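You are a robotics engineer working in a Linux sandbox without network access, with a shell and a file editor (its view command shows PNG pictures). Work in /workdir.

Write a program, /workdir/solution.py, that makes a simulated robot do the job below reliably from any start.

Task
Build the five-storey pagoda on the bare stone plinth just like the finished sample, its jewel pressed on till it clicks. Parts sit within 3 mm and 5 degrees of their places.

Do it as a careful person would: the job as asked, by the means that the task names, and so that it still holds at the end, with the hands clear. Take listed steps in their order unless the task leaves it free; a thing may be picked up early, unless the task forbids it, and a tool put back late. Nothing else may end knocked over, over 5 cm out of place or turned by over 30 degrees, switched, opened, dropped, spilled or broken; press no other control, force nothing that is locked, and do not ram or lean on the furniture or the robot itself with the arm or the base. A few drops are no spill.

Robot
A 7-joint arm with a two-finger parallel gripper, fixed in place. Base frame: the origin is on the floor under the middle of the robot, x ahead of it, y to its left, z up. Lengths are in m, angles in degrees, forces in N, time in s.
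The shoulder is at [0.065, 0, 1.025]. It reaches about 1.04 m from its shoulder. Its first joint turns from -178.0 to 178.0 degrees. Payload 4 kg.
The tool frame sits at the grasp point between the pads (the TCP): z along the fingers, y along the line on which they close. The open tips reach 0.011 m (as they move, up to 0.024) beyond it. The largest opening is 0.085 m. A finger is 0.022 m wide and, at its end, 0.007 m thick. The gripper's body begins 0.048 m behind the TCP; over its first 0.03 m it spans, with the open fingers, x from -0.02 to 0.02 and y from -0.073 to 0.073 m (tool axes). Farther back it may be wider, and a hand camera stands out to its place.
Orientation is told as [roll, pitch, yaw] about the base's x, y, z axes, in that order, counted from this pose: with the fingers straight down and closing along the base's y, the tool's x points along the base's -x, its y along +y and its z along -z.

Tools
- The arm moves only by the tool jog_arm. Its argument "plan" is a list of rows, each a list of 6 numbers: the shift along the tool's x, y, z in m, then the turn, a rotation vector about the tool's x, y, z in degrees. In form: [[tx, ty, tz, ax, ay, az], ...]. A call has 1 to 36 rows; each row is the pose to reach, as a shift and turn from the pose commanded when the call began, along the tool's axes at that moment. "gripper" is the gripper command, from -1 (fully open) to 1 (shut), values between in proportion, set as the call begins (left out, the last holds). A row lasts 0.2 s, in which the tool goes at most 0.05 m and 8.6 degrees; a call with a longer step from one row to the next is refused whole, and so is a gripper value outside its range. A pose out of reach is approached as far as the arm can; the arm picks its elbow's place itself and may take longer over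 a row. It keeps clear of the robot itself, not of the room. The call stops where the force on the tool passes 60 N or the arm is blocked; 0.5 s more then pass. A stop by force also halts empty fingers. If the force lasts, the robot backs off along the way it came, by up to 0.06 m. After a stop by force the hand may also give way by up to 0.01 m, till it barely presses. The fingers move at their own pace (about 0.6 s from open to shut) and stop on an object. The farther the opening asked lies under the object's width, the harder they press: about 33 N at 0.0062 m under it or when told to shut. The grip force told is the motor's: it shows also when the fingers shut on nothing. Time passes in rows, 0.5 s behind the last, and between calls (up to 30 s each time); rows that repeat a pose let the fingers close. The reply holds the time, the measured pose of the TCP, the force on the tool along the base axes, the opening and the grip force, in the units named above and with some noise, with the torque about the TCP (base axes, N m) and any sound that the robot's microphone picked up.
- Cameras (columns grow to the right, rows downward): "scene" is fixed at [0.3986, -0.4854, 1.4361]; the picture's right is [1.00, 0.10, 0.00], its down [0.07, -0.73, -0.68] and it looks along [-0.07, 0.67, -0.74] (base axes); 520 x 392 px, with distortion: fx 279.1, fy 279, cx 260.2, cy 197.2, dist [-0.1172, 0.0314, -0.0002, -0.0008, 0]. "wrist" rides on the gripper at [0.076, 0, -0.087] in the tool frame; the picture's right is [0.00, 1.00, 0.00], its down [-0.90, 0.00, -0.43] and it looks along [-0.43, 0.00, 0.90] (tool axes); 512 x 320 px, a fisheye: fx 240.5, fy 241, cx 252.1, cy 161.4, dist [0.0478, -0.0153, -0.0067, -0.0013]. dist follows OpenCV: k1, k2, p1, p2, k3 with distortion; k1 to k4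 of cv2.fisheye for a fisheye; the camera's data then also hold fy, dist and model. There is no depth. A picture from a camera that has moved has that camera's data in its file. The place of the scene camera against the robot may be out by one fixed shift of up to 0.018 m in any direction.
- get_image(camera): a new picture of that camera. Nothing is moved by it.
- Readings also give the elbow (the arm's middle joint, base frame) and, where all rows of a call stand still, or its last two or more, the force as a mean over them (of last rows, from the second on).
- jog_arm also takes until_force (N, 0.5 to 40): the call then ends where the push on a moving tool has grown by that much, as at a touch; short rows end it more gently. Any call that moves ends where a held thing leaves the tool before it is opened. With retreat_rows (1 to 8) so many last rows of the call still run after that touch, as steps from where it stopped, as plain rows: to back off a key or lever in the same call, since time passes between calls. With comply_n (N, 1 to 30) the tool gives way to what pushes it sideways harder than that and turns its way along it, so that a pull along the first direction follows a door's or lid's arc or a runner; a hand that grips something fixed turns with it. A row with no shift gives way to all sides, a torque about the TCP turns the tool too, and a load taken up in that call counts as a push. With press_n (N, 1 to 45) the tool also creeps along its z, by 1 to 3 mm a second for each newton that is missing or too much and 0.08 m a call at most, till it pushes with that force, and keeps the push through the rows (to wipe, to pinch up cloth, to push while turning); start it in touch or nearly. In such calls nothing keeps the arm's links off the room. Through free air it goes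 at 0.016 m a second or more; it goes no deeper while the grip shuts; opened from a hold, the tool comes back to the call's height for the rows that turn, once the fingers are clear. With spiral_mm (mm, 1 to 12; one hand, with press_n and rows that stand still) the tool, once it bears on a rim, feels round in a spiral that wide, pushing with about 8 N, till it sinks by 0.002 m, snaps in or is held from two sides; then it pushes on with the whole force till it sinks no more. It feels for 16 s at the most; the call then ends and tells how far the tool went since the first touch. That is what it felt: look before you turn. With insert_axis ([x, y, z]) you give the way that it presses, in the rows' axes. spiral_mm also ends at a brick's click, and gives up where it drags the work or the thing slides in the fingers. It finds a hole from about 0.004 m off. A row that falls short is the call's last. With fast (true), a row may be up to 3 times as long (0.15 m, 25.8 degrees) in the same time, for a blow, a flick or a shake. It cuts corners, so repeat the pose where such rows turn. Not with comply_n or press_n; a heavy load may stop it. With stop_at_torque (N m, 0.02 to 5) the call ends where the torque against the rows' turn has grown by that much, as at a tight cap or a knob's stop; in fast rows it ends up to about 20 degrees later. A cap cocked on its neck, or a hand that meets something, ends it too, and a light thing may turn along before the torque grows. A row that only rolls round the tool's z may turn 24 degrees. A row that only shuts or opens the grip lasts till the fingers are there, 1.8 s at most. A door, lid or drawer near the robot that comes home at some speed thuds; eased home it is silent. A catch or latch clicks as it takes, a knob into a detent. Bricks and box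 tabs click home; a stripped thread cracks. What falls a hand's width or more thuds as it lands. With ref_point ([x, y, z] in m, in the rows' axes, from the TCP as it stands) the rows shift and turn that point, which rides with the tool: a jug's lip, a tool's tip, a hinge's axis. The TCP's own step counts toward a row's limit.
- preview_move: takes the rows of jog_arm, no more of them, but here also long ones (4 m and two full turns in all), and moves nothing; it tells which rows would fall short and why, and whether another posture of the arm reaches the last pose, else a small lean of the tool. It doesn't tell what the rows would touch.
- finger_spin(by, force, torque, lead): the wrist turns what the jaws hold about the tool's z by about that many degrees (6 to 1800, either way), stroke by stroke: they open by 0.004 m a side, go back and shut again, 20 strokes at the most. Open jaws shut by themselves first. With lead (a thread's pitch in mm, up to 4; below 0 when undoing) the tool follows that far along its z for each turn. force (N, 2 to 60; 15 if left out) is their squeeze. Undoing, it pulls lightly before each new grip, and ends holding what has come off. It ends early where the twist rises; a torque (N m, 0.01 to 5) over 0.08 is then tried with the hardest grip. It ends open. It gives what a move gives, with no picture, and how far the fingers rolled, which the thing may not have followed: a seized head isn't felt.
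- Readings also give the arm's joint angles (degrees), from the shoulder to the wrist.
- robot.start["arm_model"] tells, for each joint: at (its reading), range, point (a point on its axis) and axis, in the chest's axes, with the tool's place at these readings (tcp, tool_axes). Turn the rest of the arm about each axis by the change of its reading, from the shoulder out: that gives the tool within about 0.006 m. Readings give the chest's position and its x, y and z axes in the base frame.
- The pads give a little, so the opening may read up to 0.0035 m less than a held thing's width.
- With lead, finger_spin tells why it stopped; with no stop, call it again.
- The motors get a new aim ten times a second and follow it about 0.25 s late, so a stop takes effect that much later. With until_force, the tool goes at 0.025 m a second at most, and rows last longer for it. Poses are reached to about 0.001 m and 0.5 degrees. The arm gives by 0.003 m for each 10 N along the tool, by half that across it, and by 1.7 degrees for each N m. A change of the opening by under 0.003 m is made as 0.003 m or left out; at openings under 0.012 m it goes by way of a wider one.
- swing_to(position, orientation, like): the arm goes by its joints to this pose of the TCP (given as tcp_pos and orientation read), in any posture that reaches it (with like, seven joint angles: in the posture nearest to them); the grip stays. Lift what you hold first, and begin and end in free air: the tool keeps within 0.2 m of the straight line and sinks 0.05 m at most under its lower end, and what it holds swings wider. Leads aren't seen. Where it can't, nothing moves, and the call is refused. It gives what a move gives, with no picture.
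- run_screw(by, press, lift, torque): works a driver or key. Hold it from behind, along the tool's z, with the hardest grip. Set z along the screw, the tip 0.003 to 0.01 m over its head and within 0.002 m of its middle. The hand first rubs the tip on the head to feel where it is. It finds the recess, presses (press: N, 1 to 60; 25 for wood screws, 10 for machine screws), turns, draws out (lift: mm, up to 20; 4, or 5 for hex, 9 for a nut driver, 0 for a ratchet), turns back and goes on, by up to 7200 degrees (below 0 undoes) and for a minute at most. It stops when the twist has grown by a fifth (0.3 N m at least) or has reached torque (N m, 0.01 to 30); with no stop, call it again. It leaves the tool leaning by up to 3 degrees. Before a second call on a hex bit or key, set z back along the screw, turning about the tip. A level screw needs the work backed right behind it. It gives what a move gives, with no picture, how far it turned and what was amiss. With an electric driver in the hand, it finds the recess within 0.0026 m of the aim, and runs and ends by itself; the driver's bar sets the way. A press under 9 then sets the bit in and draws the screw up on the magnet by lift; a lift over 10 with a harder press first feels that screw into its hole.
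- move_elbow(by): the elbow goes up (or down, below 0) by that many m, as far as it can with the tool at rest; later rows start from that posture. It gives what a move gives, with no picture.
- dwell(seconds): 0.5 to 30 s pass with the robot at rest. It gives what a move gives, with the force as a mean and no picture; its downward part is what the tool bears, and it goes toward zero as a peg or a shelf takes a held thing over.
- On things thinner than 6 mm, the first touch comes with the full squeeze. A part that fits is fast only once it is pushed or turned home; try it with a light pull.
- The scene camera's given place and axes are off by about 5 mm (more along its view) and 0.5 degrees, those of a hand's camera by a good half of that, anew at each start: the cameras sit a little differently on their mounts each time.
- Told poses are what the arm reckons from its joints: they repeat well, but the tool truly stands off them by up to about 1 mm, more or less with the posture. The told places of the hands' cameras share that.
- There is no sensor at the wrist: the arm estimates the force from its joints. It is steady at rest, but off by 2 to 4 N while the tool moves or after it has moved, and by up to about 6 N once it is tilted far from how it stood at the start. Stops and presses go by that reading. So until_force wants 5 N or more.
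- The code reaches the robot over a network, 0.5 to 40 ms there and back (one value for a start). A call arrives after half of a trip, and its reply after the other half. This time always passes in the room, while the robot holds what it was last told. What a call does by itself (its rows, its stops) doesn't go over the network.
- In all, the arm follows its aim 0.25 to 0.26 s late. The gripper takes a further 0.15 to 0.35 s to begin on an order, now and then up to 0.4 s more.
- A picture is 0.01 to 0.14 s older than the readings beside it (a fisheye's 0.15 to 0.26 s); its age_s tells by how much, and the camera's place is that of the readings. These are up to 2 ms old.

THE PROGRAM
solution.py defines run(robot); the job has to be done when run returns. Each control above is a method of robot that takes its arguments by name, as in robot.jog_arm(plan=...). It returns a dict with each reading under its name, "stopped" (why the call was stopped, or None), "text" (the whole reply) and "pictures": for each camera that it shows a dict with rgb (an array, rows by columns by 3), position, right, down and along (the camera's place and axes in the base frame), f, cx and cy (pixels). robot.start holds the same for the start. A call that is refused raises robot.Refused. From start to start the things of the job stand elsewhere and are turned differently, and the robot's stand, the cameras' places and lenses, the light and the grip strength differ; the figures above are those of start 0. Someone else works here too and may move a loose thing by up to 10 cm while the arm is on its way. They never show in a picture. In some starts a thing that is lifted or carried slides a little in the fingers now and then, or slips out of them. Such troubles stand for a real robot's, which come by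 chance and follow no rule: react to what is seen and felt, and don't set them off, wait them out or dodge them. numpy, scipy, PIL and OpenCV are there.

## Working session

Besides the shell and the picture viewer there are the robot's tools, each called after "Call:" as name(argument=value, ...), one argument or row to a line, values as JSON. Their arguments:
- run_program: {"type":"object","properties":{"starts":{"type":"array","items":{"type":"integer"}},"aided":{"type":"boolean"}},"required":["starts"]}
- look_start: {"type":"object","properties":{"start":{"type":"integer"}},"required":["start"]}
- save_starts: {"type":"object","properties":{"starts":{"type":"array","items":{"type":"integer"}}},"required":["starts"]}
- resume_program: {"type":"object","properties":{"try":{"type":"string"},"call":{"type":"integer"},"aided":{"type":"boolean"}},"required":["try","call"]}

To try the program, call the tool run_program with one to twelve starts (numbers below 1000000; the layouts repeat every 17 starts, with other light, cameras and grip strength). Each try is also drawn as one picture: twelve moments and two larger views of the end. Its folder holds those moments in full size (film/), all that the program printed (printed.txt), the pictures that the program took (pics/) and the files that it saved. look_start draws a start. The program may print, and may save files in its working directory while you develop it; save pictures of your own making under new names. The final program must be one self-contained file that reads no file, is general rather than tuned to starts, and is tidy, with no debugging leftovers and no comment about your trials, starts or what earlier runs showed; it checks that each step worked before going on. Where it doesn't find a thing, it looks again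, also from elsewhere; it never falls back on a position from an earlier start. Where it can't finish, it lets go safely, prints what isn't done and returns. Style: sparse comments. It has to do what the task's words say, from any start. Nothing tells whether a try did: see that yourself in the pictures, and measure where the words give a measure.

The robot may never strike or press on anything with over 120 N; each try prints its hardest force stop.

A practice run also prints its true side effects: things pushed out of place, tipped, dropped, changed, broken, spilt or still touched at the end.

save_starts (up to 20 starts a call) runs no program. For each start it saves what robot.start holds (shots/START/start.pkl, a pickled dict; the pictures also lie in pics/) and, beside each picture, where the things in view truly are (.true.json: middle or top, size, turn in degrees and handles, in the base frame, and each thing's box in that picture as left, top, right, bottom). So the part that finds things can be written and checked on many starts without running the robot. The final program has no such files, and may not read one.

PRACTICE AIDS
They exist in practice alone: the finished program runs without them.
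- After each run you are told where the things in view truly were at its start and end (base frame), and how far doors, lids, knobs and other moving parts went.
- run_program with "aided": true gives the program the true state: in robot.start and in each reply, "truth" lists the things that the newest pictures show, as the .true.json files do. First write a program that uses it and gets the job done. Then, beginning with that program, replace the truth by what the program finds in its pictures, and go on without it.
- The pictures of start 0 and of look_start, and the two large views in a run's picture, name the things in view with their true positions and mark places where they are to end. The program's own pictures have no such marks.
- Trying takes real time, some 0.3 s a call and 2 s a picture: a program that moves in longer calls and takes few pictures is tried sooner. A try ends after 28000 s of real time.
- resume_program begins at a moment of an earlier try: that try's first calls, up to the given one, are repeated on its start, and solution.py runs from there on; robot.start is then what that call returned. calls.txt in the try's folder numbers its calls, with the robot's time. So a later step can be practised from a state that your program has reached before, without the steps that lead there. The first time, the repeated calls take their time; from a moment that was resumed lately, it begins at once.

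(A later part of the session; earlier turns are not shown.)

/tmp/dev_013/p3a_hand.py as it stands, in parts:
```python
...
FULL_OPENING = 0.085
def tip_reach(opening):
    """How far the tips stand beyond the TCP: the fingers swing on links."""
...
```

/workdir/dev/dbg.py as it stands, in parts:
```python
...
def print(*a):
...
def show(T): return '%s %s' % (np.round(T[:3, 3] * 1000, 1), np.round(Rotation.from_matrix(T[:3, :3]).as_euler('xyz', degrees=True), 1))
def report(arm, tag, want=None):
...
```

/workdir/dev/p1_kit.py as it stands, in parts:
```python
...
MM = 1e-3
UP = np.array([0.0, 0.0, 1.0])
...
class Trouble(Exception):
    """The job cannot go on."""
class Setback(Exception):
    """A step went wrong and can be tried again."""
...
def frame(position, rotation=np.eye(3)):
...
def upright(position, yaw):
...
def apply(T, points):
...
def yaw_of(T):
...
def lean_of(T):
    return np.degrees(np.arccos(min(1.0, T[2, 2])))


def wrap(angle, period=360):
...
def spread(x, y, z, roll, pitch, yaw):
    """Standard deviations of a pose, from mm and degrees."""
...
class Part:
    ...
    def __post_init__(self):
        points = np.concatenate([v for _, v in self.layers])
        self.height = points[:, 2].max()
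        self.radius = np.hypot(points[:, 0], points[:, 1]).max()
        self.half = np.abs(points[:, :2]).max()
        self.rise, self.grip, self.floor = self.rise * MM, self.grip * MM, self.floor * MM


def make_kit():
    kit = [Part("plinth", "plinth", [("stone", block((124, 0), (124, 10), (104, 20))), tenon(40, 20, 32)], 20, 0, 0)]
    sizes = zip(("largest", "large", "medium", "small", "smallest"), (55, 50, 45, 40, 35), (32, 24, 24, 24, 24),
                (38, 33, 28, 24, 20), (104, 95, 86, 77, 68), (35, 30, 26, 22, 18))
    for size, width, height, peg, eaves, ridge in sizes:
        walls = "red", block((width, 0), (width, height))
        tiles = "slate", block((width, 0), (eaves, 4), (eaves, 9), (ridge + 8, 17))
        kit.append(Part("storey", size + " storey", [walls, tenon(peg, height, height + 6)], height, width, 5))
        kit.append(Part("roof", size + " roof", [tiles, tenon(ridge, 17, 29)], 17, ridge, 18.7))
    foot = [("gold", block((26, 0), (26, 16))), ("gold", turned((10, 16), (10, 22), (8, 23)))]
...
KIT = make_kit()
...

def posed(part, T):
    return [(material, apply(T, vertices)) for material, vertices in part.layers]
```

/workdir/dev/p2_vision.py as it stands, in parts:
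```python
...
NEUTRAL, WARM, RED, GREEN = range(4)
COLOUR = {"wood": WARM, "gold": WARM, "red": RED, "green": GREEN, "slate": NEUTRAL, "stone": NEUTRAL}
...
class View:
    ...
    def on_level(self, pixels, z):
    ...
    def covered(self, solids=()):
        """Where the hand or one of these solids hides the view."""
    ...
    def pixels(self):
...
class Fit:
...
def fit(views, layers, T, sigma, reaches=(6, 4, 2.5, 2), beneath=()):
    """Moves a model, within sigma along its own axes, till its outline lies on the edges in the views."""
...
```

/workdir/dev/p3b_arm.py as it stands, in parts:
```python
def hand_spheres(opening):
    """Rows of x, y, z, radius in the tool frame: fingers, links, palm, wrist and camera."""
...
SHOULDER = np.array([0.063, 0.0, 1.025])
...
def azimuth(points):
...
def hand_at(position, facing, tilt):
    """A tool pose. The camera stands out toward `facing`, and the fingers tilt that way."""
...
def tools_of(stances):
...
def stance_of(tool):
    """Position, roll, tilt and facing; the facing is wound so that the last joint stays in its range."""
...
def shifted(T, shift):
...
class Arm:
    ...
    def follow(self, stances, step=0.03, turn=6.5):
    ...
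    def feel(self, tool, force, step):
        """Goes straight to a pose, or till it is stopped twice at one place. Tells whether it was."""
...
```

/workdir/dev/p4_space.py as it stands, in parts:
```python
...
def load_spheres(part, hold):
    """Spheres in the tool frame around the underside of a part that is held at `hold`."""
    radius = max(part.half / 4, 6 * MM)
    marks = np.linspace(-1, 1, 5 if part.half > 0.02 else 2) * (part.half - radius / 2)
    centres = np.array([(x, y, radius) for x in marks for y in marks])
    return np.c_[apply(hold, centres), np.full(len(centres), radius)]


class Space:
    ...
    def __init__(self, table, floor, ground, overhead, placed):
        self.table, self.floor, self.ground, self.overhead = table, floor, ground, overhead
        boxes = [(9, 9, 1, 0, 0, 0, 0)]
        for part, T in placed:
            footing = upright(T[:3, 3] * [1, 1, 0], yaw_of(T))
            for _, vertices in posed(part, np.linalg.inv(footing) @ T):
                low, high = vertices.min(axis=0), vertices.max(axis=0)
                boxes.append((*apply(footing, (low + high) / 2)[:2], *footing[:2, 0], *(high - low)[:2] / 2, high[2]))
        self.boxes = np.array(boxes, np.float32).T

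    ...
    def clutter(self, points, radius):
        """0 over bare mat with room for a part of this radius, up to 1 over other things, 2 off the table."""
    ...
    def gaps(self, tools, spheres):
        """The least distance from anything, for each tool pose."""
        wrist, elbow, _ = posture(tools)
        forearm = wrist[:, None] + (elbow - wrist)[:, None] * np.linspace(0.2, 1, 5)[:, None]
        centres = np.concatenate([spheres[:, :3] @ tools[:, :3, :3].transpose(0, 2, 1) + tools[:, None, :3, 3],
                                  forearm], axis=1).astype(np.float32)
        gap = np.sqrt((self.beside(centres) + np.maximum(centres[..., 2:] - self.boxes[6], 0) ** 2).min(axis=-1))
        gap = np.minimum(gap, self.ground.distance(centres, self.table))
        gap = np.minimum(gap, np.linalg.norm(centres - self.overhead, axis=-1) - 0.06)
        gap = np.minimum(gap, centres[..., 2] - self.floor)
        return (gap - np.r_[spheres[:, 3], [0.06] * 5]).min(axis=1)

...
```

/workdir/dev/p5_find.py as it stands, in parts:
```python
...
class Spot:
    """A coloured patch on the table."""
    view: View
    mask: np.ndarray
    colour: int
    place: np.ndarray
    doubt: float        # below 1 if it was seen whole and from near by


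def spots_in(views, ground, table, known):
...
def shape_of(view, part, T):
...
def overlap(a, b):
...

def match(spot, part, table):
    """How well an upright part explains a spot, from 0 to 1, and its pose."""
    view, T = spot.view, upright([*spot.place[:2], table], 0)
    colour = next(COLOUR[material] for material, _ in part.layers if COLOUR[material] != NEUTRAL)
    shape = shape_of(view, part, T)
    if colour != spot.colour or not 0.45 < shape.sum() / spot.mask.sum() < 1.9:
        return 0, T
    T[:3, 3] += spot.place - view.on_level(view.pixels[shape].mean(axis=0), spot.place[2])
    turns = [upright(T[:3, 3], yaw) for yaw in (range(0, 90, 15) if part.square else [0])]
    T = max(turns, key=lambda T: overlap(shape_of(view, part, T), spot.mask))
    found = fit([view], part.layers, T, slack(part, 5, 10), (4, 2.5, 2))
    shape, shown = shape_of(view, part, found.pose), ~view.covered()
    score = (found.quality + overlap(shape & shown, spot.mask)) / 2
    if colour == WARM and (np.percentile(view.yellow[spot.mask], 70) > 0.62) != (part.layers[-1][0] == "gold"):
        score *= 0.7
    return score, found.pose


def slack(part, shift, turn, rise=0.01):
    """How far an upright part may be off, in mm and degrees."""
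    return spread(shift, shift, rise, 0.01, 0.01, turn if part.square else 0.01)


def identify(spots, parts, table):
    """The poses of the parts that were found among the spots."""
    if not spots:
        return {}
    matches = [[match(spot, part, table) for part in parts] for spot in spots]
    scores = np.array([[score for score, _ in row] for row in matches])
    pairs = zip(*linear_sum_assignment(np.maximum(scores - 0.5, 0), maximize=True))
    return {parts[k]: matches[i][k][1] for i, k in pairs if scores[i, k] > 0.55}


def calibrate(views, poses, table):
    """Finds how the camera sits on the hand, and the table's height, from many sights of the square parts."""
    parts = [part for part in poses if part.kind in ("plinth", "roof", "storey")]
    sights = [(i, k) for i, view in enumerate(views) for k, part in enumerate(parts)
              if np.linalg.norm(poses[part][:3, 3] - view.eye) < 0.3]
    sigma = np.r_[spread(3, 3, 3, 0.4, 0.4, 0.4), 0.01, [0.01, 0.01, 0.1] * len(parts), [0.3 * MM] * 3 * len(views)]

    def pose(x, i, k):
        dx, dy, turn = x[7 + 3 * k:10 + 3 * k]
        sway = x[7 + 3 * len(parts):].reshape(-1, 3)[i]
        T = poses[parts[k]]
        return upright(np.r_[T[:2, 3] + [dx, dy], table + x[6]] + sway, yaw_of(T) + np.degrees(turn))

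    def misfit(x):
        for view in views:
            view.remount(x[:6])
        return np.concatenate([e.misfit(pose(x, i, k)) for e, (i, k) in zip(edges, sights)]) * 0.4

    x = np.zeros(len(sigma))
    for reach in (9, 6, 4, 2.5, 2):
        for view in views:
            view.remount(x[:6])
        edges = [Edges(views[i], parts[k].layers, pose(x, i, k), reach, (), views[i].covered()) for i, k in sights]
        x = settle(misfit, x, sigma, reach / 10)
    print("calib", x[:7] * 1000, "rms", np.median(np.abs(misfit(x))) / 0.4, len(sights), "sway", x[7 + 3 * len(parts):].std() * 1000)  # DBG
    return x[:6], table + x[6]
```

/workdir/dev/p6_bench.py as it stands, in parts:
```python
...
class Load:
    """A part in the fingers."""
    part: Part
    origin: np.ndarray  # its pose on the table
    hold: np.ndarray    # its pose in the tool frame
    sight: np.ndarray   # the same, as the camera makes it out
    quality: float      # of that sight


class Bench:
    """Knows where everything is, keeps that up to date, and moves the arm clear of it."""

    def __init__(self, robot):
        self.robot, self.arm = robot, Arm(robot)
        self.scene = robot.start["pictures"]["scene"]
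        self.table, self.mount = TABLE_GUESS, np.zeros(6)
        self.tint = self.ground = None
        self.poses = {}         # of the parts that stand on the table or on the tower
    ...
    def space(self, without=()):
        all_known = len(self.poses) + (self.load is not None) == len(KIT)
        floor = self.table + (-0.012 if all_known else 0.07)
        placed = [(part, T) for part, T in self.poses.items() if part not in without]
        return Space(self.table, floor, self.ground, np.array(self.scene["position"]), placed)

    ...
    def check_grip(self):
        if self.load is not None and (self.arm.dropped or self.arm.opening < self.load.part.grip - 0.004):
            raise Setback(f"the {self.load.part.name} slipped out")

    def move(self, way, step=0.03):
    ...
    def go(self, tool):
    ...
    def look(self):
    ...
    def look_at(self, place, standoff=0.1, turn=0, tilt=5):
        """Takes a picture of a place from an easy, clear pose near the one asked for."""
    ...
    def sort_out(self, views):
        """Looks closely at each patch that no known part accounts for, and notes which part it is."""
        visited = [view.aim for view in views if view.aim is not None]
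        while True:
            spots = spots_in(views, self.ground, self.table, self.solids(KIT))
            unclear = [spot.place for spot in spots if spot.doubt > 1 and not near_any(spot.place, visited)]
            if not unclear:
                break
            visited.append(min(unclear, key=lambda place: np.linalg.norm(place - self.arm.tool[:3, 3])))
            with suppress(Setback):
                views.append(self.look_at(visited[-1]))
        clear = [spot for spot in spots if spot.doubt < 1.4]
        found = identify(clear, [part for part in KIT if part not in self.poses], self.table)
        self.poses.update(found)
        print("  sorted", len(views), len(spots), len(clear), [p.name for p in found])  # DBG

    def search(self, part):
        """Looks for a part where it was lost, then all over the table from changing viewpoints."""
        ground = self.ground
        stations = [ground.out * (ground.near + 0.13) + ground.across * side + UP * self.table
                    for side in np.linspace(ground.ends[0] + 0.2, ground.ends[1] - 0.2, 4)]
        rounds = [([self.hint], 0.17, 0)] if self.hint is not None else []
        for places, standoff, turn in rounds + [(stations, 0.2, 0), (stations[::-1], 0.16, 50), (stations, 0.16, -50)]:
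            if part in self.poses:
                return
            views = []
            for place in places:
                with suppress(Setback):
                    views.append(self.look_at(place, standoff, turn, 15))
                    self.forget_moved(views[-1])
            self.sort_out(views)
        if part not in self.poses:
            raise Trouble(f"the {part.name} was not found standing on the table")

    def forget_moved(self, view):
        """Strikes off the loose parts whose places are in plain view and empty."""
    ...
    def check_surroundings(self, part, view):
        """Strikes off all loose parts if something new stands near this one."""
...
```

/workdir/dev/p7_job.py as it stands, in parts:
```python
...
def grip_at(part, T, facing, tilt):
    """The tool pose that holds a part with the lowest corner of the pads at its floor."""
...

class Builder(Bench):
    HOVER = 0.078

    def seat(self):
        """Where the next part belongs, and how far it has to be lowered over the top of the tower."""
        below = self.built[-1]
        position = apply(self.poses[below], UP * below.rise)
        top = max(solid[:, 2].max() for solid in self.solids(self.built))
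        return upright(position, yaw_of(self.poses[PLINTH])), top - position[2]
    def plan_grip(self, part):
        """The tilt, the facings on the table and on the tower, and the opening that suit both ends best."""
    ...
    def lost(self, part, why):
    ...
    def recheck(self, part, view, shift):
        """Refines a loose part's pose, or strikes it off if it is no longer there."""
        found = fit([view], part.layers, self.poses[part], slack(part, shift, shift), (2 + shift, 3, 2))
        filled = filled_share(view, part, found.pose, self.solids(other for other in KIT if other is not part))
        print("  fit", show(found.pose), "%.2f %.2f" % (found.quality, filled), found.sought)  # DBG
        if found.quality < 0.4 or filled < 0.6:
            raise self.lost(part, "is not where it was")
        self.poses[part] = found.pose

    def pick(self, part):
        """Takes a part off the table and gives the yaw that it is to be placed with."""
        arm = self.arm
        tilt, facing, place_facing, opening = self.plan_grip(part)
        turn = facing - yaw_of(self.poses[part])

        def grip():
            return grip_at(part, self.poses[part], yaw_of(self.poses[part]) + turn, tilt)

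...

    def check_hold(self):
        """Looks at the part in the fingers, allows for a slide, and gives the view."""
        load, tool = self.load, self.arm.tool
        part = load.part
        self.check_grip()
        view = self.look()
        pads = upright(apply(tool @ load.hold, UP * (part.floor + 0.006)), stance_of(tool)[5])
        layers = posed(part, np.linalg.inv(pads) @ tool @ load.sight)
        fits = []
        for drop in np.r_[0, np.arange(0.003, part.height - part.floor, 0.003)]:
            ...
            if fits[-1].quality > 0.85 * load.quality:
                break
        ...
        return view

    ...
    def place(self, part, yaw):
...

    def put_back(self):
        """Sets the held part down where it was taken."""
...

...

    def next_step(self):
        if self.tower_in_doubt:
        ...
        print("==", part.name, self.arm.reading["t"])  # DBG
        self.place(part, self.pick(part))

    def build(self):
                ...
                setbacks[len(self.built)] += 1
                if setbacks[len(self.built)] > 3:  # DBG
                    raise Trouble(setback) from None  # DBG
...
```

```bash
cd /workdir; python - <<'E'
f='dev/p1_kit.py'; s=open(f).read()
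s=s.replace('''        self.rise, self.grip, self.floor = self.rise * MM, self.grip * MM, self.floor * MM
''','''        self.rise, self.grip, self.floor = self.rise * MM, self.grip * MM, self.floor * MM

    def fallen(self):
        """The poses, other than upright, in which it can come to rest on a table."""
        if self.kind in ("plinth", "roof"):
            return []
        droop = 8.5 if self.kind == "mast" else 0
        turns = [Rotation.from_euler("zy", [roll, 90 + droop], degrees=True).as_matrix()
                 for roll in ((0, 30, 60) if self.grip_turn else (0,))]
        poses = [frame([-self.height / 2, 0, self.half], turn) for turn in turns]
        return poses + [frame(UP * self.height, np.diag([1, -1, -1]))] * (self.kind in ("storey", "bead"))
''')
s=s.replace('''    return np.degrees(np.arccos(min(1.0, T[2, 2])))''','''    return np.degrees(np.arccos(np.clip(T[2, 2], -1, 1)))''')
s=s.replace('''def posed(part, T):
    return [(material, apply(T, vertices)) for material, vertices in part.layers]
''','''def posed(part, T):
    layers = [(material, apply(T, vertices)) for material, vertices in part.layers]
    return layers if lean_of(T) < 45 else layers[::-1]


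def footing(part, T):
    """An upright frame under the middle of a part, turned with it."""
    vertices = np.concatenate([solid for _, solid in posed(part, T)])
    along = T[:, 2] if 45 < lean_of(T) < 135 else T[:, 0]
    return upright([*apply(T, UP * part.height / 2)[:2], vertices[:, 2].min()], np.degrees(np.arctan2(along[1], along[0])))
''')
open(f,'w').write(s)

f='dev/p4_space.py'; s=open(f).read()
old=s[s.index("            footing = upright("):s.index("        self.boxes =")]
s=s.replace(old,'''            base = footing(part, T)
            for _, vertices in posed(part, np.linalg.inv(base) @ T):
                low, high = vertices.min(axis=0), vertices.max(axis=0)
                boxes.append((*apply(base, (low + high) / 2)[:2], *base[:2, 0], *(high - low)[:2] / 2, base[2, 3] + high[2]))
''')
s=s.replace('''    centres = np.array([(x, y, radius) for x in marks for y in marks])
''','''    centres = np.array([(x, y, radius) for x in marks for y in marks] + [(0, 0, part.height - radius)])
''')
s=s.replace('around the underside of a part that is held at','around the underside and the top of a part that is held at')
s=s.replace('''        gap = np.minimum(gap, centres[..., 2] - self.floor)
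        return (gap - np.r_[spheres[:, 3], [0.06] * 5]).min(axis=1)''','''        radii = np.r_[spheres[:, 3], [0.06] * 5]
        return (np.minimum(gap, centres[..., 2] - self.floor + 0.014 * (radii < 0.015)) - radii).min(axis=1)''')
open(f,'w').write(s)

f='dev/p5_find.py'; s=open(f).read()
s=s.replace('''    doubt: float        # below 1 if it was seen whole and from near by
''','''    doubt: float        # below 1 if it was seen whole and from near by
    other_views: tuple = ()
''')
a=s.index("def match("); b=s.index("def calibrate(")
s=s[:a]+'''def slack(part, shift, turn, rise=0.01):
    """How far an upright part may be off, in mm and degrees."""
    return spread(shift, shift, rise, 0.01, 0.01, turn if part.square else 0.01)


def fit_on_table(views, part, T, shift, reaches):
    """Slides and turns a part on the table, whichever way up it is."""
    base = footing(part, T)
    rest = np.linalg.inv(base) @ T
    sigma = spread(shift, shift, 0.5, 0.01, 0.01, 3 * shift) if 45 < lean_of(T) < 135 else slack(part, shift, 2 * shift)
    found = fit(views, posed(part, rest), base, sigma, reaches)
    return Fit(found.pose @ rest, found.quality, found.sought)


def match(spot, part, table, rest):
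    """How well a part that rests in this way explains a spot, from 0 to 1, and its pose."""
    view, shown = spot.view, ~spot.view.covered()

    def centred(yaw):
        T = upright([*spot.place[:2], table], yaw) @ rest
        shape = shape_of(view, part, T)
        return shifted(T, spot.place - view.on_level(view.pixels[shape].mean(axis=0), spot.place[2]))

    colour = next(COLOUR[material] for material, _ in part.layers if COLOUR[material] != NEUTRAL)
    size = shape_of(view, part, upright([*spot.place[:2], table], 0) @ rest).sum()
    if colour != spot.colour or not 0.45 < size / spot.mask.sum() < 1.9:
        return 0, None
    on_side = 45 < lean_of(rest) < 135
    yaws = range(0, 360 if on_side else 90 if part.square else 1, 15)
    best = max(yaws, key=lambda yaw: overlap(shape_of(view, part, centred(yaw)), spot.mask))
    fits = [fit_on_table([view, *spot.other_views], part, centred(yaw), 5, (4, 3, 2.5, 2))
            for yaw in [best] + [best + 180] * on_side]
    found = max(fits, key=lambda found: found.quality)
    score = (found.quality + overlap(shape_of(view, part, found.pose) & shown, spot.mask)) / 2
    if colour == WARM and (np.percentile(view.yellow[spot.mask], 70) > 0.62) != (part.layers[-1][0] == "gold"):
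        score *= 0.7
    if spot.other_views: print("   match", part.name, "%.2f q %.2f" % (score, found.quality), "lean %.0f" % lean_of(rest), show(footing(part, found.pose)))  # DBG
    return score - lean_of(rest) / 6000, found.pose


def identify(spots, parts, table):
    """The poses of the parts that were found among the spots. Spots with a second view may be fallen parts."""
    if not spots or not parts:
        return {}
    matches = [[max((match(spot, part, table, rest) for rest in [np.eye(4)] + part.fallen() * bool(spot.other_views)),
                    key=lambda result: result[0]) for part in parts] for spot in spots]
    scores = np.array([[score for score, _ in row] for row in matches])
    pairs = zip(*linear_sum_assignment(np.maximum(scores - 0.5, 0), maximize=True))
    return {parts[k]: matches[i][k][1] for i, k in pairs if scores[i, k] > 0.55}


'''+s[b:]
open(f,'w').write(s)

f='dev/p6_bench.py'; s=open(f).read()
s=s.replace("floor = self.table + (-0.012 if all_known else 0.07)","floor = self.table + (0.002 if all_known else 0.085)")
s=s.replace('''        found = identify(clear,''','''        if self.built and len(self.poses) > len(KIT) - 4:
            for spot in clear:
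                with suppress(Setback):
                    spot.other_views = [self.look_at(spot.place, 0.07, turn, 0) for turn in (-50, 50)]
        found = identify(clear,''')
s=s.replace("was not found standing on the table","was not found on the table")
open(f,'w').write(s)

f='dev/p7_job.py'; s=open(f).read()
s=s.replace('''class Builder(Bench):''','''def turning_grip(part, T, facing, tilt, end_tilt):
    """The deepest grip that clears the table at both tilts, and the TCP's height over it at the second."""
    tool, end = hand_at([0, 0, 0], facing, tilt), hand_at([0, 0, 0], facing, end_tilt)
    corners = apply(tool, np.array([(x * MM, 0, tip_reach(2 * part.half)) for x in (-11, 11)]))
    vertices = np.concatenate([solid for _, solid in posed(part, T)])
    ups = UP, apply(tool @ np.linalg.inv(end), UP)
    heights = [1.8 * MM - (corners @ up).min() for up in ups]
    levels = [(vertices @ up).min() + height for up, height in zip(ups, heights)]
    return shifted(tool, np.linalg.solve([*ups, tool[:3, 1]], [*levels, T[:3, 3] @ tool[:3, 1]])), heights[1]


class Builder(Bench):''')
s=s.replace("found = fit([view], part.layers, self.poses[part], slack(part, shift, shift), (2 + shift, 3, 2))","found = fit_on_table([view], part, self.poses[part], shift, (2 + shift, 3, 2))")
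s=s.replace('print("  fit", show(found.pose),','print("  fit", show(footing(part, found.pose)),')
a=s.index("    def pick(self"); b=s.index("    def check_hold(")
s=s[:a]+'''    def take(self, part, grip, width, opening):
        """Shuts the fingers on a loose part. The grip is the tool's pose in the part's frame."""
        arm = self.arm

        def above(height):
            return shifted(self.poses[part] @ grip, UP * height)

        self.go(above(self.HOVER))
        view = self.look()
        self.recheck(part, view, 4)
        self.forget_moved(view)
        self.check_surroundings(part, view)
        arm.grip(opening)
        self.move([stance_of(above(self.HOVER - 0.012))])
        if arm.feel(above(0.008), 8, 0.005) or arm.feel(above(0), 8, 0.003) and (arm.tool - above(0))[2, 3] > 0.002:
            raise self.lost(part, "has something in the fingers' way")
        report(arm, "down", above(0))  # DBG
        self.recheck(part, self.look(), 2)
        arm.grip(0)
        report(arm, "shut")  # DBG
        if abs(arm.opening - width) > 0.003:
            raise self.lost(part, "was not gripped")
        tool, T = arm.tool, self.poses.pop(part)
        hold = np.linalg.inv(grip)
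        hold[:3, 3] = apply(np.linalg.inv(tool), T[:3, 3]) * [1, 0, 1]
        self.load = Load(part, width, tool, hold)

    def pick(self, part):
        """Takes an upright part off the table and gives the yaw that it is to be placed with."""
        tilt, facing, place_facing, opening = self.plan_grip(part)
        T = self.poses[part]
        self.take(part, np.linalg.inv(T) @ grip_at(part, T, facing, tilt), part.grip, opening)
        load, tool = self.load, self.arm.tool
        load.hold = np.linalg.inv(tool) @ footing(part, tool @ load.hold) if False else load.hold  # DBG
        sight = fit([self.look()], part.layers, tool @ load.hold, spread(1, 1, 1, 1, 1, 0.5), (4, 2.5, 2))
        load.sight, load.quality = np.linalg.inv(tool) @ sight.pose, sight.quality
        print("  sight", show(np.linalg.inv(load.hold) @ load.sight), "%.2f" % sight.quality, sight.sought)  # DBG
        self.move([stance_of(shifted(tool, UP * 0.03))], 0.012)
        return place_facing - facing + yaw_of(T)

    def plan_turn(self, part):
        """The tool poses that take a fallen part and set it down a quarter turn nearer to upright.

        Where there is no room for that, they only move it into the open with its top away from the robot."""
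        T, space = self.poses[part], self.space([part])
        base, lean = footing(part, T), lean_of(T)
        spheres = hand_spheres(2 * part.half + 0.014)
        places = self.ground.cells[::8, ::8].reshape(-1, 3) * [1, 1, 0] + UP * self.table
        places = places[(space.clutter(places, part.half + 0.035) == 0) & (np.linalg.norm(places - SHOULDER, axis=1) < 0.78)]
        places = places[np.argsort(np.linalg.norm(places - base[:3, 3], axis=1))[:60]]
        ends = np.array([(*place, 0, 0, azimuth(place) + swing) for place in places for swing in range(-80, 81, 20)])
        if not len(ends):
            raise Trouble(f"there is no room to stand the {part.name} up")
        travel = np.linalg.norm(ends[:, :3] - base[:3, 3], axis=1) * 4
        plans = []
        for aside, tilt in product(range(0, 360, 90 if lean > 135 else 180), (-25, -15, -5, 10, 25, 40, 60, 70)):
            facing, way = yaw_of(base) + aside, -1 if aside == 180 and lean < 135 else 1
            for turn, wish in ((min(lean, 180 - lean / 2), 0), (min(lean, 180 - lean / 2) - 12, 0.7), (0, 12)):
                grip, height = turning_grip(part, T, facing, tilt, tilt + way * (turn or 60))
                if not -30 < tilt + way * turn < 76:
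                    continue
                stances = ends + [0, 0, height if turn else grip[2, 3] - self.table, 0, tilt + way * turn, 0]
                costs = space.cost(tools_of(stances), spheres) + travel
                if not turn:
                    costs += np.abs(wrap(stances[:, 5] - aside - azimuth(stances))) / 30
                start = space.cost([grip, shifted(grip, UP * self.HOVER)], spheres).sum() + max(-tilt, 0) / 20
                plans.append((start + wish + costs.min(), grip, tools_of(stances)[costs.argmin()]))
        cost, grip, end = min(plans, key=lambda plan: plan[0])
        print("  turn plan %.1f" % cost, stance_of(grip), stance_of(end))  # DBG
        if cost > 100:
            raise Trouble(f"the hand cannot get at the fallen {part.name}")
        return grip, end

    def stand_up(self, part):
        grip, end = self.plan_turn(part)
        self.take(part, np.linalg.inv(self.poses[part]) @ grip, 2 * part.half, 2 * part.half + 0.014)
        self.move([stance_of(shifted(self.arm.tool, UP * 0.04))], 0.012)
        self.set_down(end)
        self.free_hand()

'''+s[b:]
s=s.replace('''        load.hold = np.linalg.inv(tool) @ footing(part, tool @ load.hold) if False else load.hold  # DBG
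''','')
a=s.index("    def put_back("); b=s.index("    def next_step(")
s=s[:a]+'''    def set_down(self, tool):
        """Sets the held part on the table, with the tool at about this pose, and lets go."""
        arm = self.arm
        self.go(shifted(tool, UP * 0.045))
        arm.feel(shifted(tool, -UP * 0.004), 6, 0.003)
        report(arm, "set down", tool)  # DBG
        self.hint, self.load = np.r_[arm.tool[:2, 3], self.table], None

    def free_hand(self):
        """Puts back what is still held, opens the fingers and lifts them clear."""
        arm = self.arm
        if self.load is not None:
            try:
                self.check_grip()
                self.set_down(self.load.origin)
            except Setback:
                self.hint, self.load = np.r_[arm.tool[:2, 3], self.table], None
        if arm.reading["gripper_force"] > 5:
            arm.grip(arm.opening + 0.016)
        arm.follow([stance_of(shifted(arm.tool, UP * max(0.02, self.table + 0.125 - arm.tool[2, 3])))], 0.015)
        arm.grip(FULL_OPENING)

'''+s[b:]
s=s.replace('''        self.place(part, self.pick(part))
''','''        if lean_of(self.poses[part]) > 45:
            self.stand_up(part)
            raise Setback(f"the {part.name} had fallen over")
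        self.place(part, self.pick(part))
''')
s=s.replace("setbacks[len(self.built)] > 3:","setbacks[len(self.built)] > 5:")
open(f,'w').write(s)
f='dev/p6_bench.py'; s=open(f).read()
a=s.index("    origin: np.ndarray"); b=s.index("class Bench")
s=s[:a]+'''    width: float
    origin: np.ndarray          # the tool's pose when it was taken
    hold: np.ndarray            # its pose in the tool frame
    sight: np.ndarray = None    # the same, as the camera makes it out
    quality: float = 0          # of that sight


'''+s[b:]
s=s.replace("self.arm.opening < self.load.part.grip - 0.004","self.arm.opening < self.load.width - 0.004")
open(f,'w').write(s)
E
python dev/resume.py runs/018_start0 491; grep -n "hold\[:3" -B4 -A3 dev/p7_job.py | head -20
```

```text
1516 lines
89-        if abs(arm.opening - width) > 0.003:
90-            raise self.lost(part, "was not gripped")
91-        tool, T = arm.tool, self.poses.pop(part)
92-        hold = np.linalg.inv(grip)
93:        hold[:3, 3] = apply(np.linalg.inv(tool), T[:3, 3]) * [1, 0, 1]
94-        self.load = Load(part, width, tool, hold)
95-
96-    def pick(self, part):
```

```bash
cd /workdir && ls && ls dev runs && wc -l dev/p*.py && cat dev/p1_kit.py dev/p2_vision.py
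```

```text
dev
pics
runs
shots
solution.py
start0
summ.py
dev:
base0.py
build.py
dbg.py
ex1.py
ex2.py
ex3.py
ex4.py
ex5.py
ex6.py
ex7.py
fake.py
geo.pkl
geo.py
lib.py
mont.py
p1_kit.py
p2_vision.py
p3a_hand.py
p3b_arm.py
p4_space.py
p5_find.py
p6_bench.py
p7_job.py
pics.py
resume.py
t1.py
t2.py
tri.py
vis0.py

runs:
002_start1
003_start0
004_start0
005_start0
006_start11
006_start12
006_start5
007_start0
007_start1
007_start2
007_start3
007_start4
007_start5
007_start6
007_start7
007_start8
008_start10
008_start13
008_start14
008_start15
008_start16
008_start9
009_start0
010_start0
011_start0
012_start0
013_start0
014_start0
015_start0
016_start0
017_start0
018_start0
  160 dev/p1_kit.py
  264 dev/p2_vision.py
   29 dev/p3a_hand.py
  138 dev/p3b_arm.py
  120 dev/p4_space.py
  203 dev/p5_find.py
  188 dev/p6_bench.py
  354 dev/p7_job.py
    9 dev/pics.py
 1465 total
"""Builds the five-storey pagoda on its plinth, part by part, guided by the wrist camera."""
from collections import Counter
from contextlib import suppress
from dataclasses import dataclass
from functools import cached_property
from itertools import product

import cv2
import numpy as np
from scipy import ndimage
from scipy.optimize import linear_sum_assignment
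from scipy.sparse.csgraph import dijkstra
from scipy.spatial.transform import Rotation

MM = 1e-3
UP = np.array([0.0, 0.0, 1.0])
TABLE_GUESS = 0.73


class Trouble(Exception):
    """The job cannot go on."""


class Setback(Exception):
    """A step went wrong and can be tried again."""


# ---------------------------------------------------------------- frames

def frame(position, rotation=np.eye(3)):
    T = np.eye(4)
    T[:3, :3], T[:3, 3] = rotation, position
    return T


def upright(position, yaw):
    cos, sin, _ = heading(yaw)
    return frame(position, [[cos, -sin, 0], [sin, cos, 0], [0, 0, 1]])


def apply(T, points):
    return points @ T[:3, :3].T + T[:3, 3]


def nudge(step):
    return frame(step[:3], Rotation.from_rotvec(step[3:]).as_matrix())


def yaw_of(T):
    return np.degrees(np.arctan2(T[1, 0], T[0, 0]))


def lean_of(T):
    return np.degrees(np.arccos(np.clip(T[2, 2], -1, 1)))


def wrap(angle, period=360):
    return (angle + period / 2) % period - period / 2


def heading(angle):
    return np.array([np.cos(np.radians(angle)), np.sin(np.radians(angle)), 0.0])


def spread(x, y, z, roll, pitch, yaw):
    """Standard deviations of a pose, from mm and degrees."""
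    return np.r_[np.array([x, y, z]) * MM, np.radians([roll, pitch, yaw])]


# ---------------------------------------------------------------- the kit

def block(*rings):
    corners = (1, 1), (-1, 1), (-1, -1), (1, -1)
    return np.array([(x * w / 2, y * w / 2, z) for w, z in rings for x, y in corners]) * MM


def turned(*rings):
    return np.array([heading(a) * w / 2 + UP * z for w, z in rings for a in range(0, 360, 12)]) * MM


def fin(yaw):
    profile = (10.2, 0), (11, 9.5), (3, 15.5)
    plate = [(s * r, t, z) for r, z in profile for s in (1, -1) for t in (0.8, -0.8)]
    return apply(upright([0, 0, 0], yaw), np.array(plate) * MM)


def tenon(width, bottom, top):
    return "wood", block((width, bottom), (width, top - 2), (width - 4, top))


@dataclass(eq=False)
class Part:
    """Sizes are in mm. Layers are convex solids, from the bottom up, in m."""
    kind: str
    name: str
    layers: list
    rise: float     # where the next part comes to rest
    grip: float     # width between the pads
    floor: float    # how low the finger tips go
    square: bool = True
    grip_turn: float = 0

    def __post_init__(self):
        points = np.concatenate([v for _, v in self.layers])
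        self.height = points[:, 2].max()
        self.radius = np.hypot(points[:, 0], points[:, 1]).max()
        self.half = np.abs(points[:, :2]).max()
        self.rise, self.grip, self.floor = self.rise * MM, self.grip * MM, self.floor * MM

    def fallen(self):
        """The poses, other than upright, in which it can come to rest on a table."""
        if self.kind in ("plinth", "roof"):
            return []
        droop = 8.5 if self.kind == "mast" else 0
        turns = [Rotation.from_euler("zy", [roll, 90 + droop], degrees=True).as_matrix()
                 for roll in ((0, 30, 60) if self.grip_turn else (0,))]
        poses = [frame([-self.height / 2, 0, self.half], turn) for turn in turns]
        return poses + [frame(UP * self.height, np.diag([1, -1, -1]))] * (self.kind in ("storey", "bead"))


def make_kit():
    kit = [Part("plinth", "plinth", [("stone", block((124, 0), (124, 10), (104, 20))), tenon(40, 20, 32)], 20, 0, 0)]
    sizes = zip(("largest", "large", "medium", "small", "smallest"), (55, 50, 45, 40, 35), (32, 24, 24, 24, 24),
                (38, 33, 28, 24, 20), (104, 95, 86, 77, 68), (35, 30, 26, 22, 18))
    for size, width, height, peg, eaves, ridge in sizes:
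        walls = "red", block((width, 0), (width, height))
        tiles = "slate", block((width, 0), (eaves, 4), (eaves, 9), (ridge + 8, 17))
        kit.append(Part("storey", size + " storey", [walls, tenon(peg, height, height + 6)], height, width, 5))
        kit.append(Part("roof", size + " roof", [tiles, tenon(ridge, 17, 29)], 17, ridge, 18.7))
    foot = [("gold", block((26, 0), (26, 16))), ("gold", turned((10, 16), (10, 22), (8, 23)))]
    mast = [("gold", turned((24, 0), (24, 7.5), (21, 11.5), (14, 14))), ("gold", turned((6, 14), (6, 71), (4, 72)))]
    collar = [("green", turned((18.5, 0), (22, 3), (22, 10)))]
    sleeve = [("gold", turned((20, 0), (16, 25)))]
    flame = [("gold", turned((14, 0), (9.5, 3))), ("gold", turned((9.5, 3), (9.5, 16))),
             ("gold", fin(0)), ("gold", fin(90))]
    jewel = [("gold", turned((12.5, 0), (15.2, 5), (15.9, 9), (14.3, 12), (7, 16), (0.5, 19)))]
    return kit + [Part("foot", "spire foot", foot, 16, 26, 3),
                  Part("mast", "mast", mast, 14, 6, 19, square=False),
                  Part("bead", "lotus collar", collar, 10, 22, 1.8, square=False),
                  Part("bead", "nine-ring sleeve", sleeve, 25, 19, 1.8, square=False),
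                  Part("bead", "flame ornament", flame, 16, 21, 1.8, grip_turn=45),
                  Part("jewel", "jewel", jewel, 19, 16, 1.8, square=False)]


KIT = make_kit()
PLINTH, MAST, JEWEL = KIT[0], KIT[12], KIT[-1]


def posed(part, T):
    layers = [(material, apply(T, vertices)) for material, vertices in part.layers]
    return layers if lean_of(T) < 45 else layers[::-1]


def footing(part, T):
    """An upright frame under the middle of a part, turned with it."""
    vertices = np.concatenate([solid for _, solid in posed(part, T)])
    along = T[:, 2] if 45 < lean_of(T) < 135 else T[:, 0]
    return upright([*apply(T, UP * part.height / 2)[:2], vertices[:, 2].min()], np.degrees(np.arctan2(along[1], along[0])))


# ---------------------------------------------------------------- pictures

NEUTRAL, WARM, RED, GREEN = range(4)
COLOUR = {"wood": WARM, "gold": WARM, "red": RED, "green": GREEN, "slate": NEUTRAL, "stone": NEUTRAL}


def grow(mask, pixels):
    kernel = cv2.getStructuringElement(cv2.MORPH_ELLIPSE, (2 * pixels + 1,) * 2)
    return cv2.dilate(mask.astype(np.uint8), kernel) > 0


def mat_tint(pictures):
    """The colour of the table's mat, sought next to the red storeys."""
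    beside, everywhere = [], []
    for rgb in pictures:
        im = cv2.blur(rgb.astype(np.float32), (3, 3)) + 1
        chroma = np.log(im / im[..., 1:2])
        red = (chroma[..., 0] > 0.6) & (chroma[..., 2] > -0.6) & (im[..., 0] > 90)
        beside.append(chroma[grow(red, 12) & ~grow(red, 6)])
        everywhere.append(chroma[im[..., 1] > 70])
    beside, everywhere = np.concatenate(beside), np.concatenate(everywhere)
    if len(beside) < 300:
        return None
    tint = np.median(beside, axis=0)
    for _ in range(5):
        tint = everywhere[np.linalg.norm(everywhere - tint, axis=1) < 0.04].mean(axis=0)
    return np.exp(tint).astype(np.float32)


class View:
    """A fisheye picture, balanced so that the mat is grey, with the hand that was in it."""

    def __init__(self, picture, tint, mount, hand):
        self.image = picture["rgb"].astype(np.float32) / tint
        self.size = np.array(self.image.shape[1::-1])
        u, _, v = np.linalg.svd(np.array([picture[axis] for axis in ("right", "down", "along")], float).T)
        self.told = frame(picture["position"], u @ v)
        self.focus = np.array([picture["f"], picture["fy"]], float)
        self.middle = np.array([picture["cx"], picture["cy"]], float)
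        self.dist = np.array(picture["dist"], float)
        self.hand, self.load, self.aim = hand, (), None
        self.remount(mount)
        self.sort_colours()
        self.image[self.glare()] = 235, 200, 90
        self.sort_colours()

    def sort_colours(self):
        r, g, b = np.log(cv2.GaussianBlur(self.image, (0, 0), 0.7) + 12).transpose(2, 0, 1)
        self.colour = np.full(r.shape, NEUTRAL, np.uint8)
        self.colour[(r - b > 0.3) & (g - b > 0.12) & (r - g > -0.05)] = WARM
        self.colour[(r - g > 0.33) & (r - g > 1.1 * (g - b))] = RED
        self.colour[g - r > 0.25] = GREEN
        self.yellow = g - b

    def glare(self):
        """Where gold shines white: small bright patches that border on deep yellow."""
        light = self.image[..., 1]
        labels, count = ndimage.label((light > max(185, 1.3 * np.median(light))) & (self.colour == NEUTRAL))
        around = cv2.dilate(labels.astype(np.float32), np.ones((7, 7), np.uint8)).astype(int) * (labels == 0)
        border, golden = (np.bincount(around[where], minlength=count + 1) for where in (around > 0, self.yellow > 0.5))
        shines = (golden > 0.08 * border) & (np.bincount(labels.ravel()) < 3000) & (np.arange(count + 1) > 0)
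        return shines[labels]

    def remount(self, mount):
        camera = self.told @ nudge(mount)
        self.eye, self.axes = camera[:3, 3], camera[:3, :3]

    def bend(self, angle):
        return angle * np.polyval(np.r_[self.dist[::-1], 1], angle * angle)

    def project(self, points):
        q = (points - self.eye) @ self.axes
        r = np.hypot(q[..., 0], q[..., 1]) + 1e-12
        angle = np.minimum(np.arctan2(r, q[..., 2]), 1.45)
        return q[..., :2] * (self.bend(angle) / r)[..., None] * self.focus + self.middle

    def on_level(self, pixels, z):
        x = (np.asarray(pixels, float) - self.middle) / self.focus
        r = np.linalg.norm(x, axis=-1, keepdims=True) + 1e-12
        angles = np.linspace(0, 1.45, 300)
        angle = np.interp(r, self.bend(angles), angles)
        rays = np.concatenate([x / r * np.sin(angle), np.cos(angle)], axis=-1) @ self.axes.T
        return self.eye + rays * ((z - self.eye[2]) / np.minimum(rays[..., 2:], -0.02))

    def inside(self, pixels, margin=3):
        in_frame = np.all((pixels >= margin) & (pixels <= self.size - 1 - margin), axis=-1)
        return in_frame & (np.linalg.norm((pixels - self.middle) / self.focus, axis=-1) < 1.04)

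    def paint(self, layers, canvas=None):
        """Draws (value, convex solid) pairs, later ones over earlier ones."""
        canvas = np.zeros(self.colour.shape, np.uint8) if canvas is None else canvas
        for value, vertices in layers:
            hull = Silhouette(self, vertices, vertices.mean(axis=0))
            rim = self.project(hull.points(np.arange(0, hull.lengths.sum(), 1.0))[0])
            cv2.fillPoly(canvas, [np.round(rim * 16).astype(np.int32)], int(value), shift=4)
        return canvas

    def covered(self, solids=()):
        """Where the hand or one of these solids hides the view."""
        return self.paint([(1, solid) for solid in solids], self.blind.copy()) > 0

    @cached_property
    def pixels(self):
        return np.stack(np.meshgrid(*map(np.arange, self.size)), axis=-1)

    @cached_property
    def blind(self):
        return self.paint([(1, solid) for solid in self.hand], (~self.inside(self.pixels, 1)).astype(np.uint8))

    @cached_property
    def mat(self):
        """Where the bare mat shows: wide, even patches of its own grey."""
        soft = np.log(cv2.GaussianBlur(self.image, (0, 0), 1.5) + 8)
        r, g, b = soft.transpose(2, 0, 1)
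        even = (np.hypot(*np.gradient(g)) < 0.022) & (np.abs(r - b) < 0.06) & (np.abs(r + b - 2 * g) < 0.07)
        even = ~grow(~even | (g < np.log(50)) | self.covered(), 1)
        count, labels, stats, _ = cv2.connectedComponentsWithStats(even.astype(np.uint8), connectivity=4)
        areas = stats[:, cv2.CC_STAT_AREA]
        warmth, light = (np.bincount(labels.ravel(), x.ravel(), count) / np.maximum(areas, 1) for x in (r - b, g))
        good = (np.abs(warmth) < 0.038) & (areas > 400) & (np.arange(count) > 0)
        main = np.argmax(areas * good)
        return grow((good & (np.abs(light - light[main]) < 0.3) & (areas > areas[main] / 12))[labels], 3)


class Silhouette:
    """The outline of a convex solid, in a pinhole view that is aimed at a point."""

    def __init__(self, view, vertices, aim):
        along = (aim - view.eye) / np.linalg.norm(aim - view.eye)
        right = np.cross(view.axes[:, 1], along)
        right /= np.linalg.norm(right)
        self.view, self.basis = view, np.array([right, np.cross(along, right), along]).T
        flat = self.flatten(vertices)
        order = cv2.convexHull(flat.astype(np.float32), returnPoints=False)[:, 0]
        self.starts, self.ends = vertices[order], vertices[np.roll(order, -1)]
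        sides = flat[np.roll(order, -1)] - flat[order]
        self.lengths = np.linalg.norm(sides, axis=1) + 1e-9
        self.normals = sides[:, ::-1] * [1, -1] / self.lengths[:, None]
        self.offsets = (flat[order] * self.normals).sum(axis=1)

    def flatten(self, points):
        q = (points - self.view.eye) @ self.basis
        return q[:, :2] / np.maximum(q[:, 2:], 1e-3) * self.view.focus[0]

    def points(self, distances):
        """Points along the outline, their tangents, and whether they are clear of the corners."""
        marks = np.r_[0, np.cumsum(self.lengths)]
        side = np.clip(np.searchsorted(marks, distances) - 1, 0, len(self.lengths) - 1)
        run, length = distances - marks[side], self.lengths[side]
        tangents = self.ends[side] - self.starts[side]
        smooth = (length < 8) | (np.minimum(run, length - run) > 1.5)
        return self.starts[side] + tangents * (run / length)[:, None], tangents, smooth

    def outside_by(self, points):
        return (self.flatten(points) @ self.normals.T - self.offsets).max(axis=1)


def outline(view, layers, beneath, covered):
    """Visible points where the colour changes at a layer's edge: points, tangents, kinds of edge."""
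    aim = layers[-1][1].mean(axis=0)
    stack = list(beneath) + list(layers)
    hulls = [Silhouette(view, vertices, aim) for _, vertices in stack]
    found = []
    for k in range(len(beneath), len(stack)):
        material, hull = stack[k][0], hulls[k]
        if COLOUR[material] == NEUTRAL:
            continue
        points, tangents, keep = hull.points(np.arange(0.75, hull.lengths.sum(), 1.5))
        if material == "red":   # the windows of a wall that is seen aslant blur its lower edge
            corner, wall = stack[k][1][0], stack[k][1][4] - stack[k][1][0]
            keep &= ((points - corner) @ wall > 0.1 * wall @ wall) | (hull.outside_by(points + wall) < -16)
        behind = np.full(len(points), NEUTRAL)
        for q, other in enumerate(hulls):
            gap = other.outside_by(points)
            if q > k:
                keep &= gap > 1.5
            elif q < k:
                behind[gap < 0] = COLOUR[stack[q][0]]
                keep &= (COLOUR[stack[q][0]] == NEUTRAL) | (np.abs(gap) > 1.5)
        pixels = view.project(points)
        keep &= (behind != COLOUR[material]) & view.inside(pixels, 5)
        u, v = np.round(pixels[keep]).astype(int).T
        keep[keep] = ~covered[v, u]
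        kinds = np.where(behind == RED, NEUTRAL, COLOUR[material])
        found.append((points[keep], tangents[keep], kinds[keep]))
    return [np.concatenate(column) for column in zip(*found)]


# For each kind of edge, the two colour channels whose difference drops going outward (first: wood on red).
CONTRAST = np.array([(1, 0), (0, 2), (0, 1), (1, 0)])


def find_edges(view, points, tangents, kinds, reach):
    """Seeks each edge along its normal. Gives where it is, the normal, and whether it was found."""
    pixels = view.project(points)
    along = view.project(points + tangents * 1e-3) - pixels
    along /= np.linalg.norm(along, axis=1, keepdims=True) + 1e-12
    normals = along[:, ::-1] * [1, -1]
    steps = np.arange(-reach - 1.5, reach + 1.6, 0.25)
    profiles = 0
    for shift in (-0.7, 0, 0.7):
        at = ((pixels + along * shift)[:, None] + normals[:, None] * steps[:, None]).astype(np.float32)
        profiles = profiles + cv2.remap(view.image, at[..., 0], at[..., 1], cv2.INTER_CUBIC) / 3
    rows = np.arange(len(points))
    high, low = (np.maximum(profiles[rows, :, channel], 0) for channel in CONTRAST[kinds].T)
    ratio = (high - low) / (high + low + 30)
    drop, steps = ratio[:, :-8] - ratio[:, 8:], steps[4:-4]
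    peak = (drop * np.exp(-0.5 * (steps / (1.5 * reach)) ** 2)).argmax(axis=1)
    level = high - low * np.where(kinds == NEUTRAL, 0, 1.25)[:, None]
    slope = (level[:, :-6] - level[:, 6:])[:, 1:-1] * (np.abs(steps - steps[peak, None]) <= 1.5)
    slope = np.maximum(slope - 0.5 * slope.max(axis=1, keepdims=True), 0)
    offset = (slope * steps).sum(axis=1) / (slope.sum(axis=1) + 1e-9)
    return pixels + normals * offset[:, None], normals, (drop[rows, peak] > 0.045) & (slope.sum(axis=1) > 0)


class Edges:
    """The edges of a part as they were found in one view."""

    def __init__(self, view, layers, T, reach, beneath, covered):
        points, tangents, kinds = outline(view, [(m, apply(T, v)) for m, v in layers], beneath, covered)
        self.view, self.sought = view, len(points)
        self.points, self.pixels, self.normals = np.zeros((0, 3)), np.zeros((0, 2)), np.zeros((0, 2))
        if self.sought:
            pixels, normals, found = find_edges(view, points, tangents, kinds, reach)
            self.points = apply(np.linalg.inv(T), points[found])
            self.pixels, self.normals = pixels[found], normals[found]

    def misfit(self, T):
        return ((self.view.project(apply(T, self.points)) - self.pixels) * self.normals).sum(axis=1)


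def settle(misfit, x, sigma, scale):
    """One robust least-squares step on parameters that are believed to be 0 within sigma."""
    r = misfit(x)
    J = np.array([(misfit(x + step) - r) / 1e-5 for step in np.eye(len(x)) * 1e-5]).T
    dx = np.zeros(len(x))
    for round_ in range(8):
        weights = 0.5 / (1 + ((r + J @ dx) / (scale * (3 if round_ < 2 else 1))) ** 2)
        dx = -np.linalg.solve((J.T * weights) @ J + np.diag(sigma ** -2), (J.T * weights) @ r + x / sigma ** 2)
    return x + dx


@dataclass
class Fit:
    pose: np.ndarray
    quality: float      # the share of the outline that lies on an edge
    sought: int


def fit(views, layers, T, sigma, reaches=(6, 4, 2.5, 2), beneath=()):
    """Moves a model, within sigma along its own axes, till its outline lies on the edges in the views."""
    covers = [view.covered(view.load) for view in views]
    x = np.zeros(6)
    for reach in reaches:
        edges = [Edges(view, layers, T @ nudge(x), reach, beneath, cover) for view, cover in zip(views, covers)]

        def misfit(step):
            return np.concatenate([e.misfit(T @ nudge(step)) for e in edges])

        x = settle(misfit, x, sigma, reach / 4)
    sought = sum(e.sought for e in edges)
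    return Fit(T @ nudge(x), np.exp(-(misfit(x) / 0.9) ** 2).sum() / max(sought, 12), sought)
```

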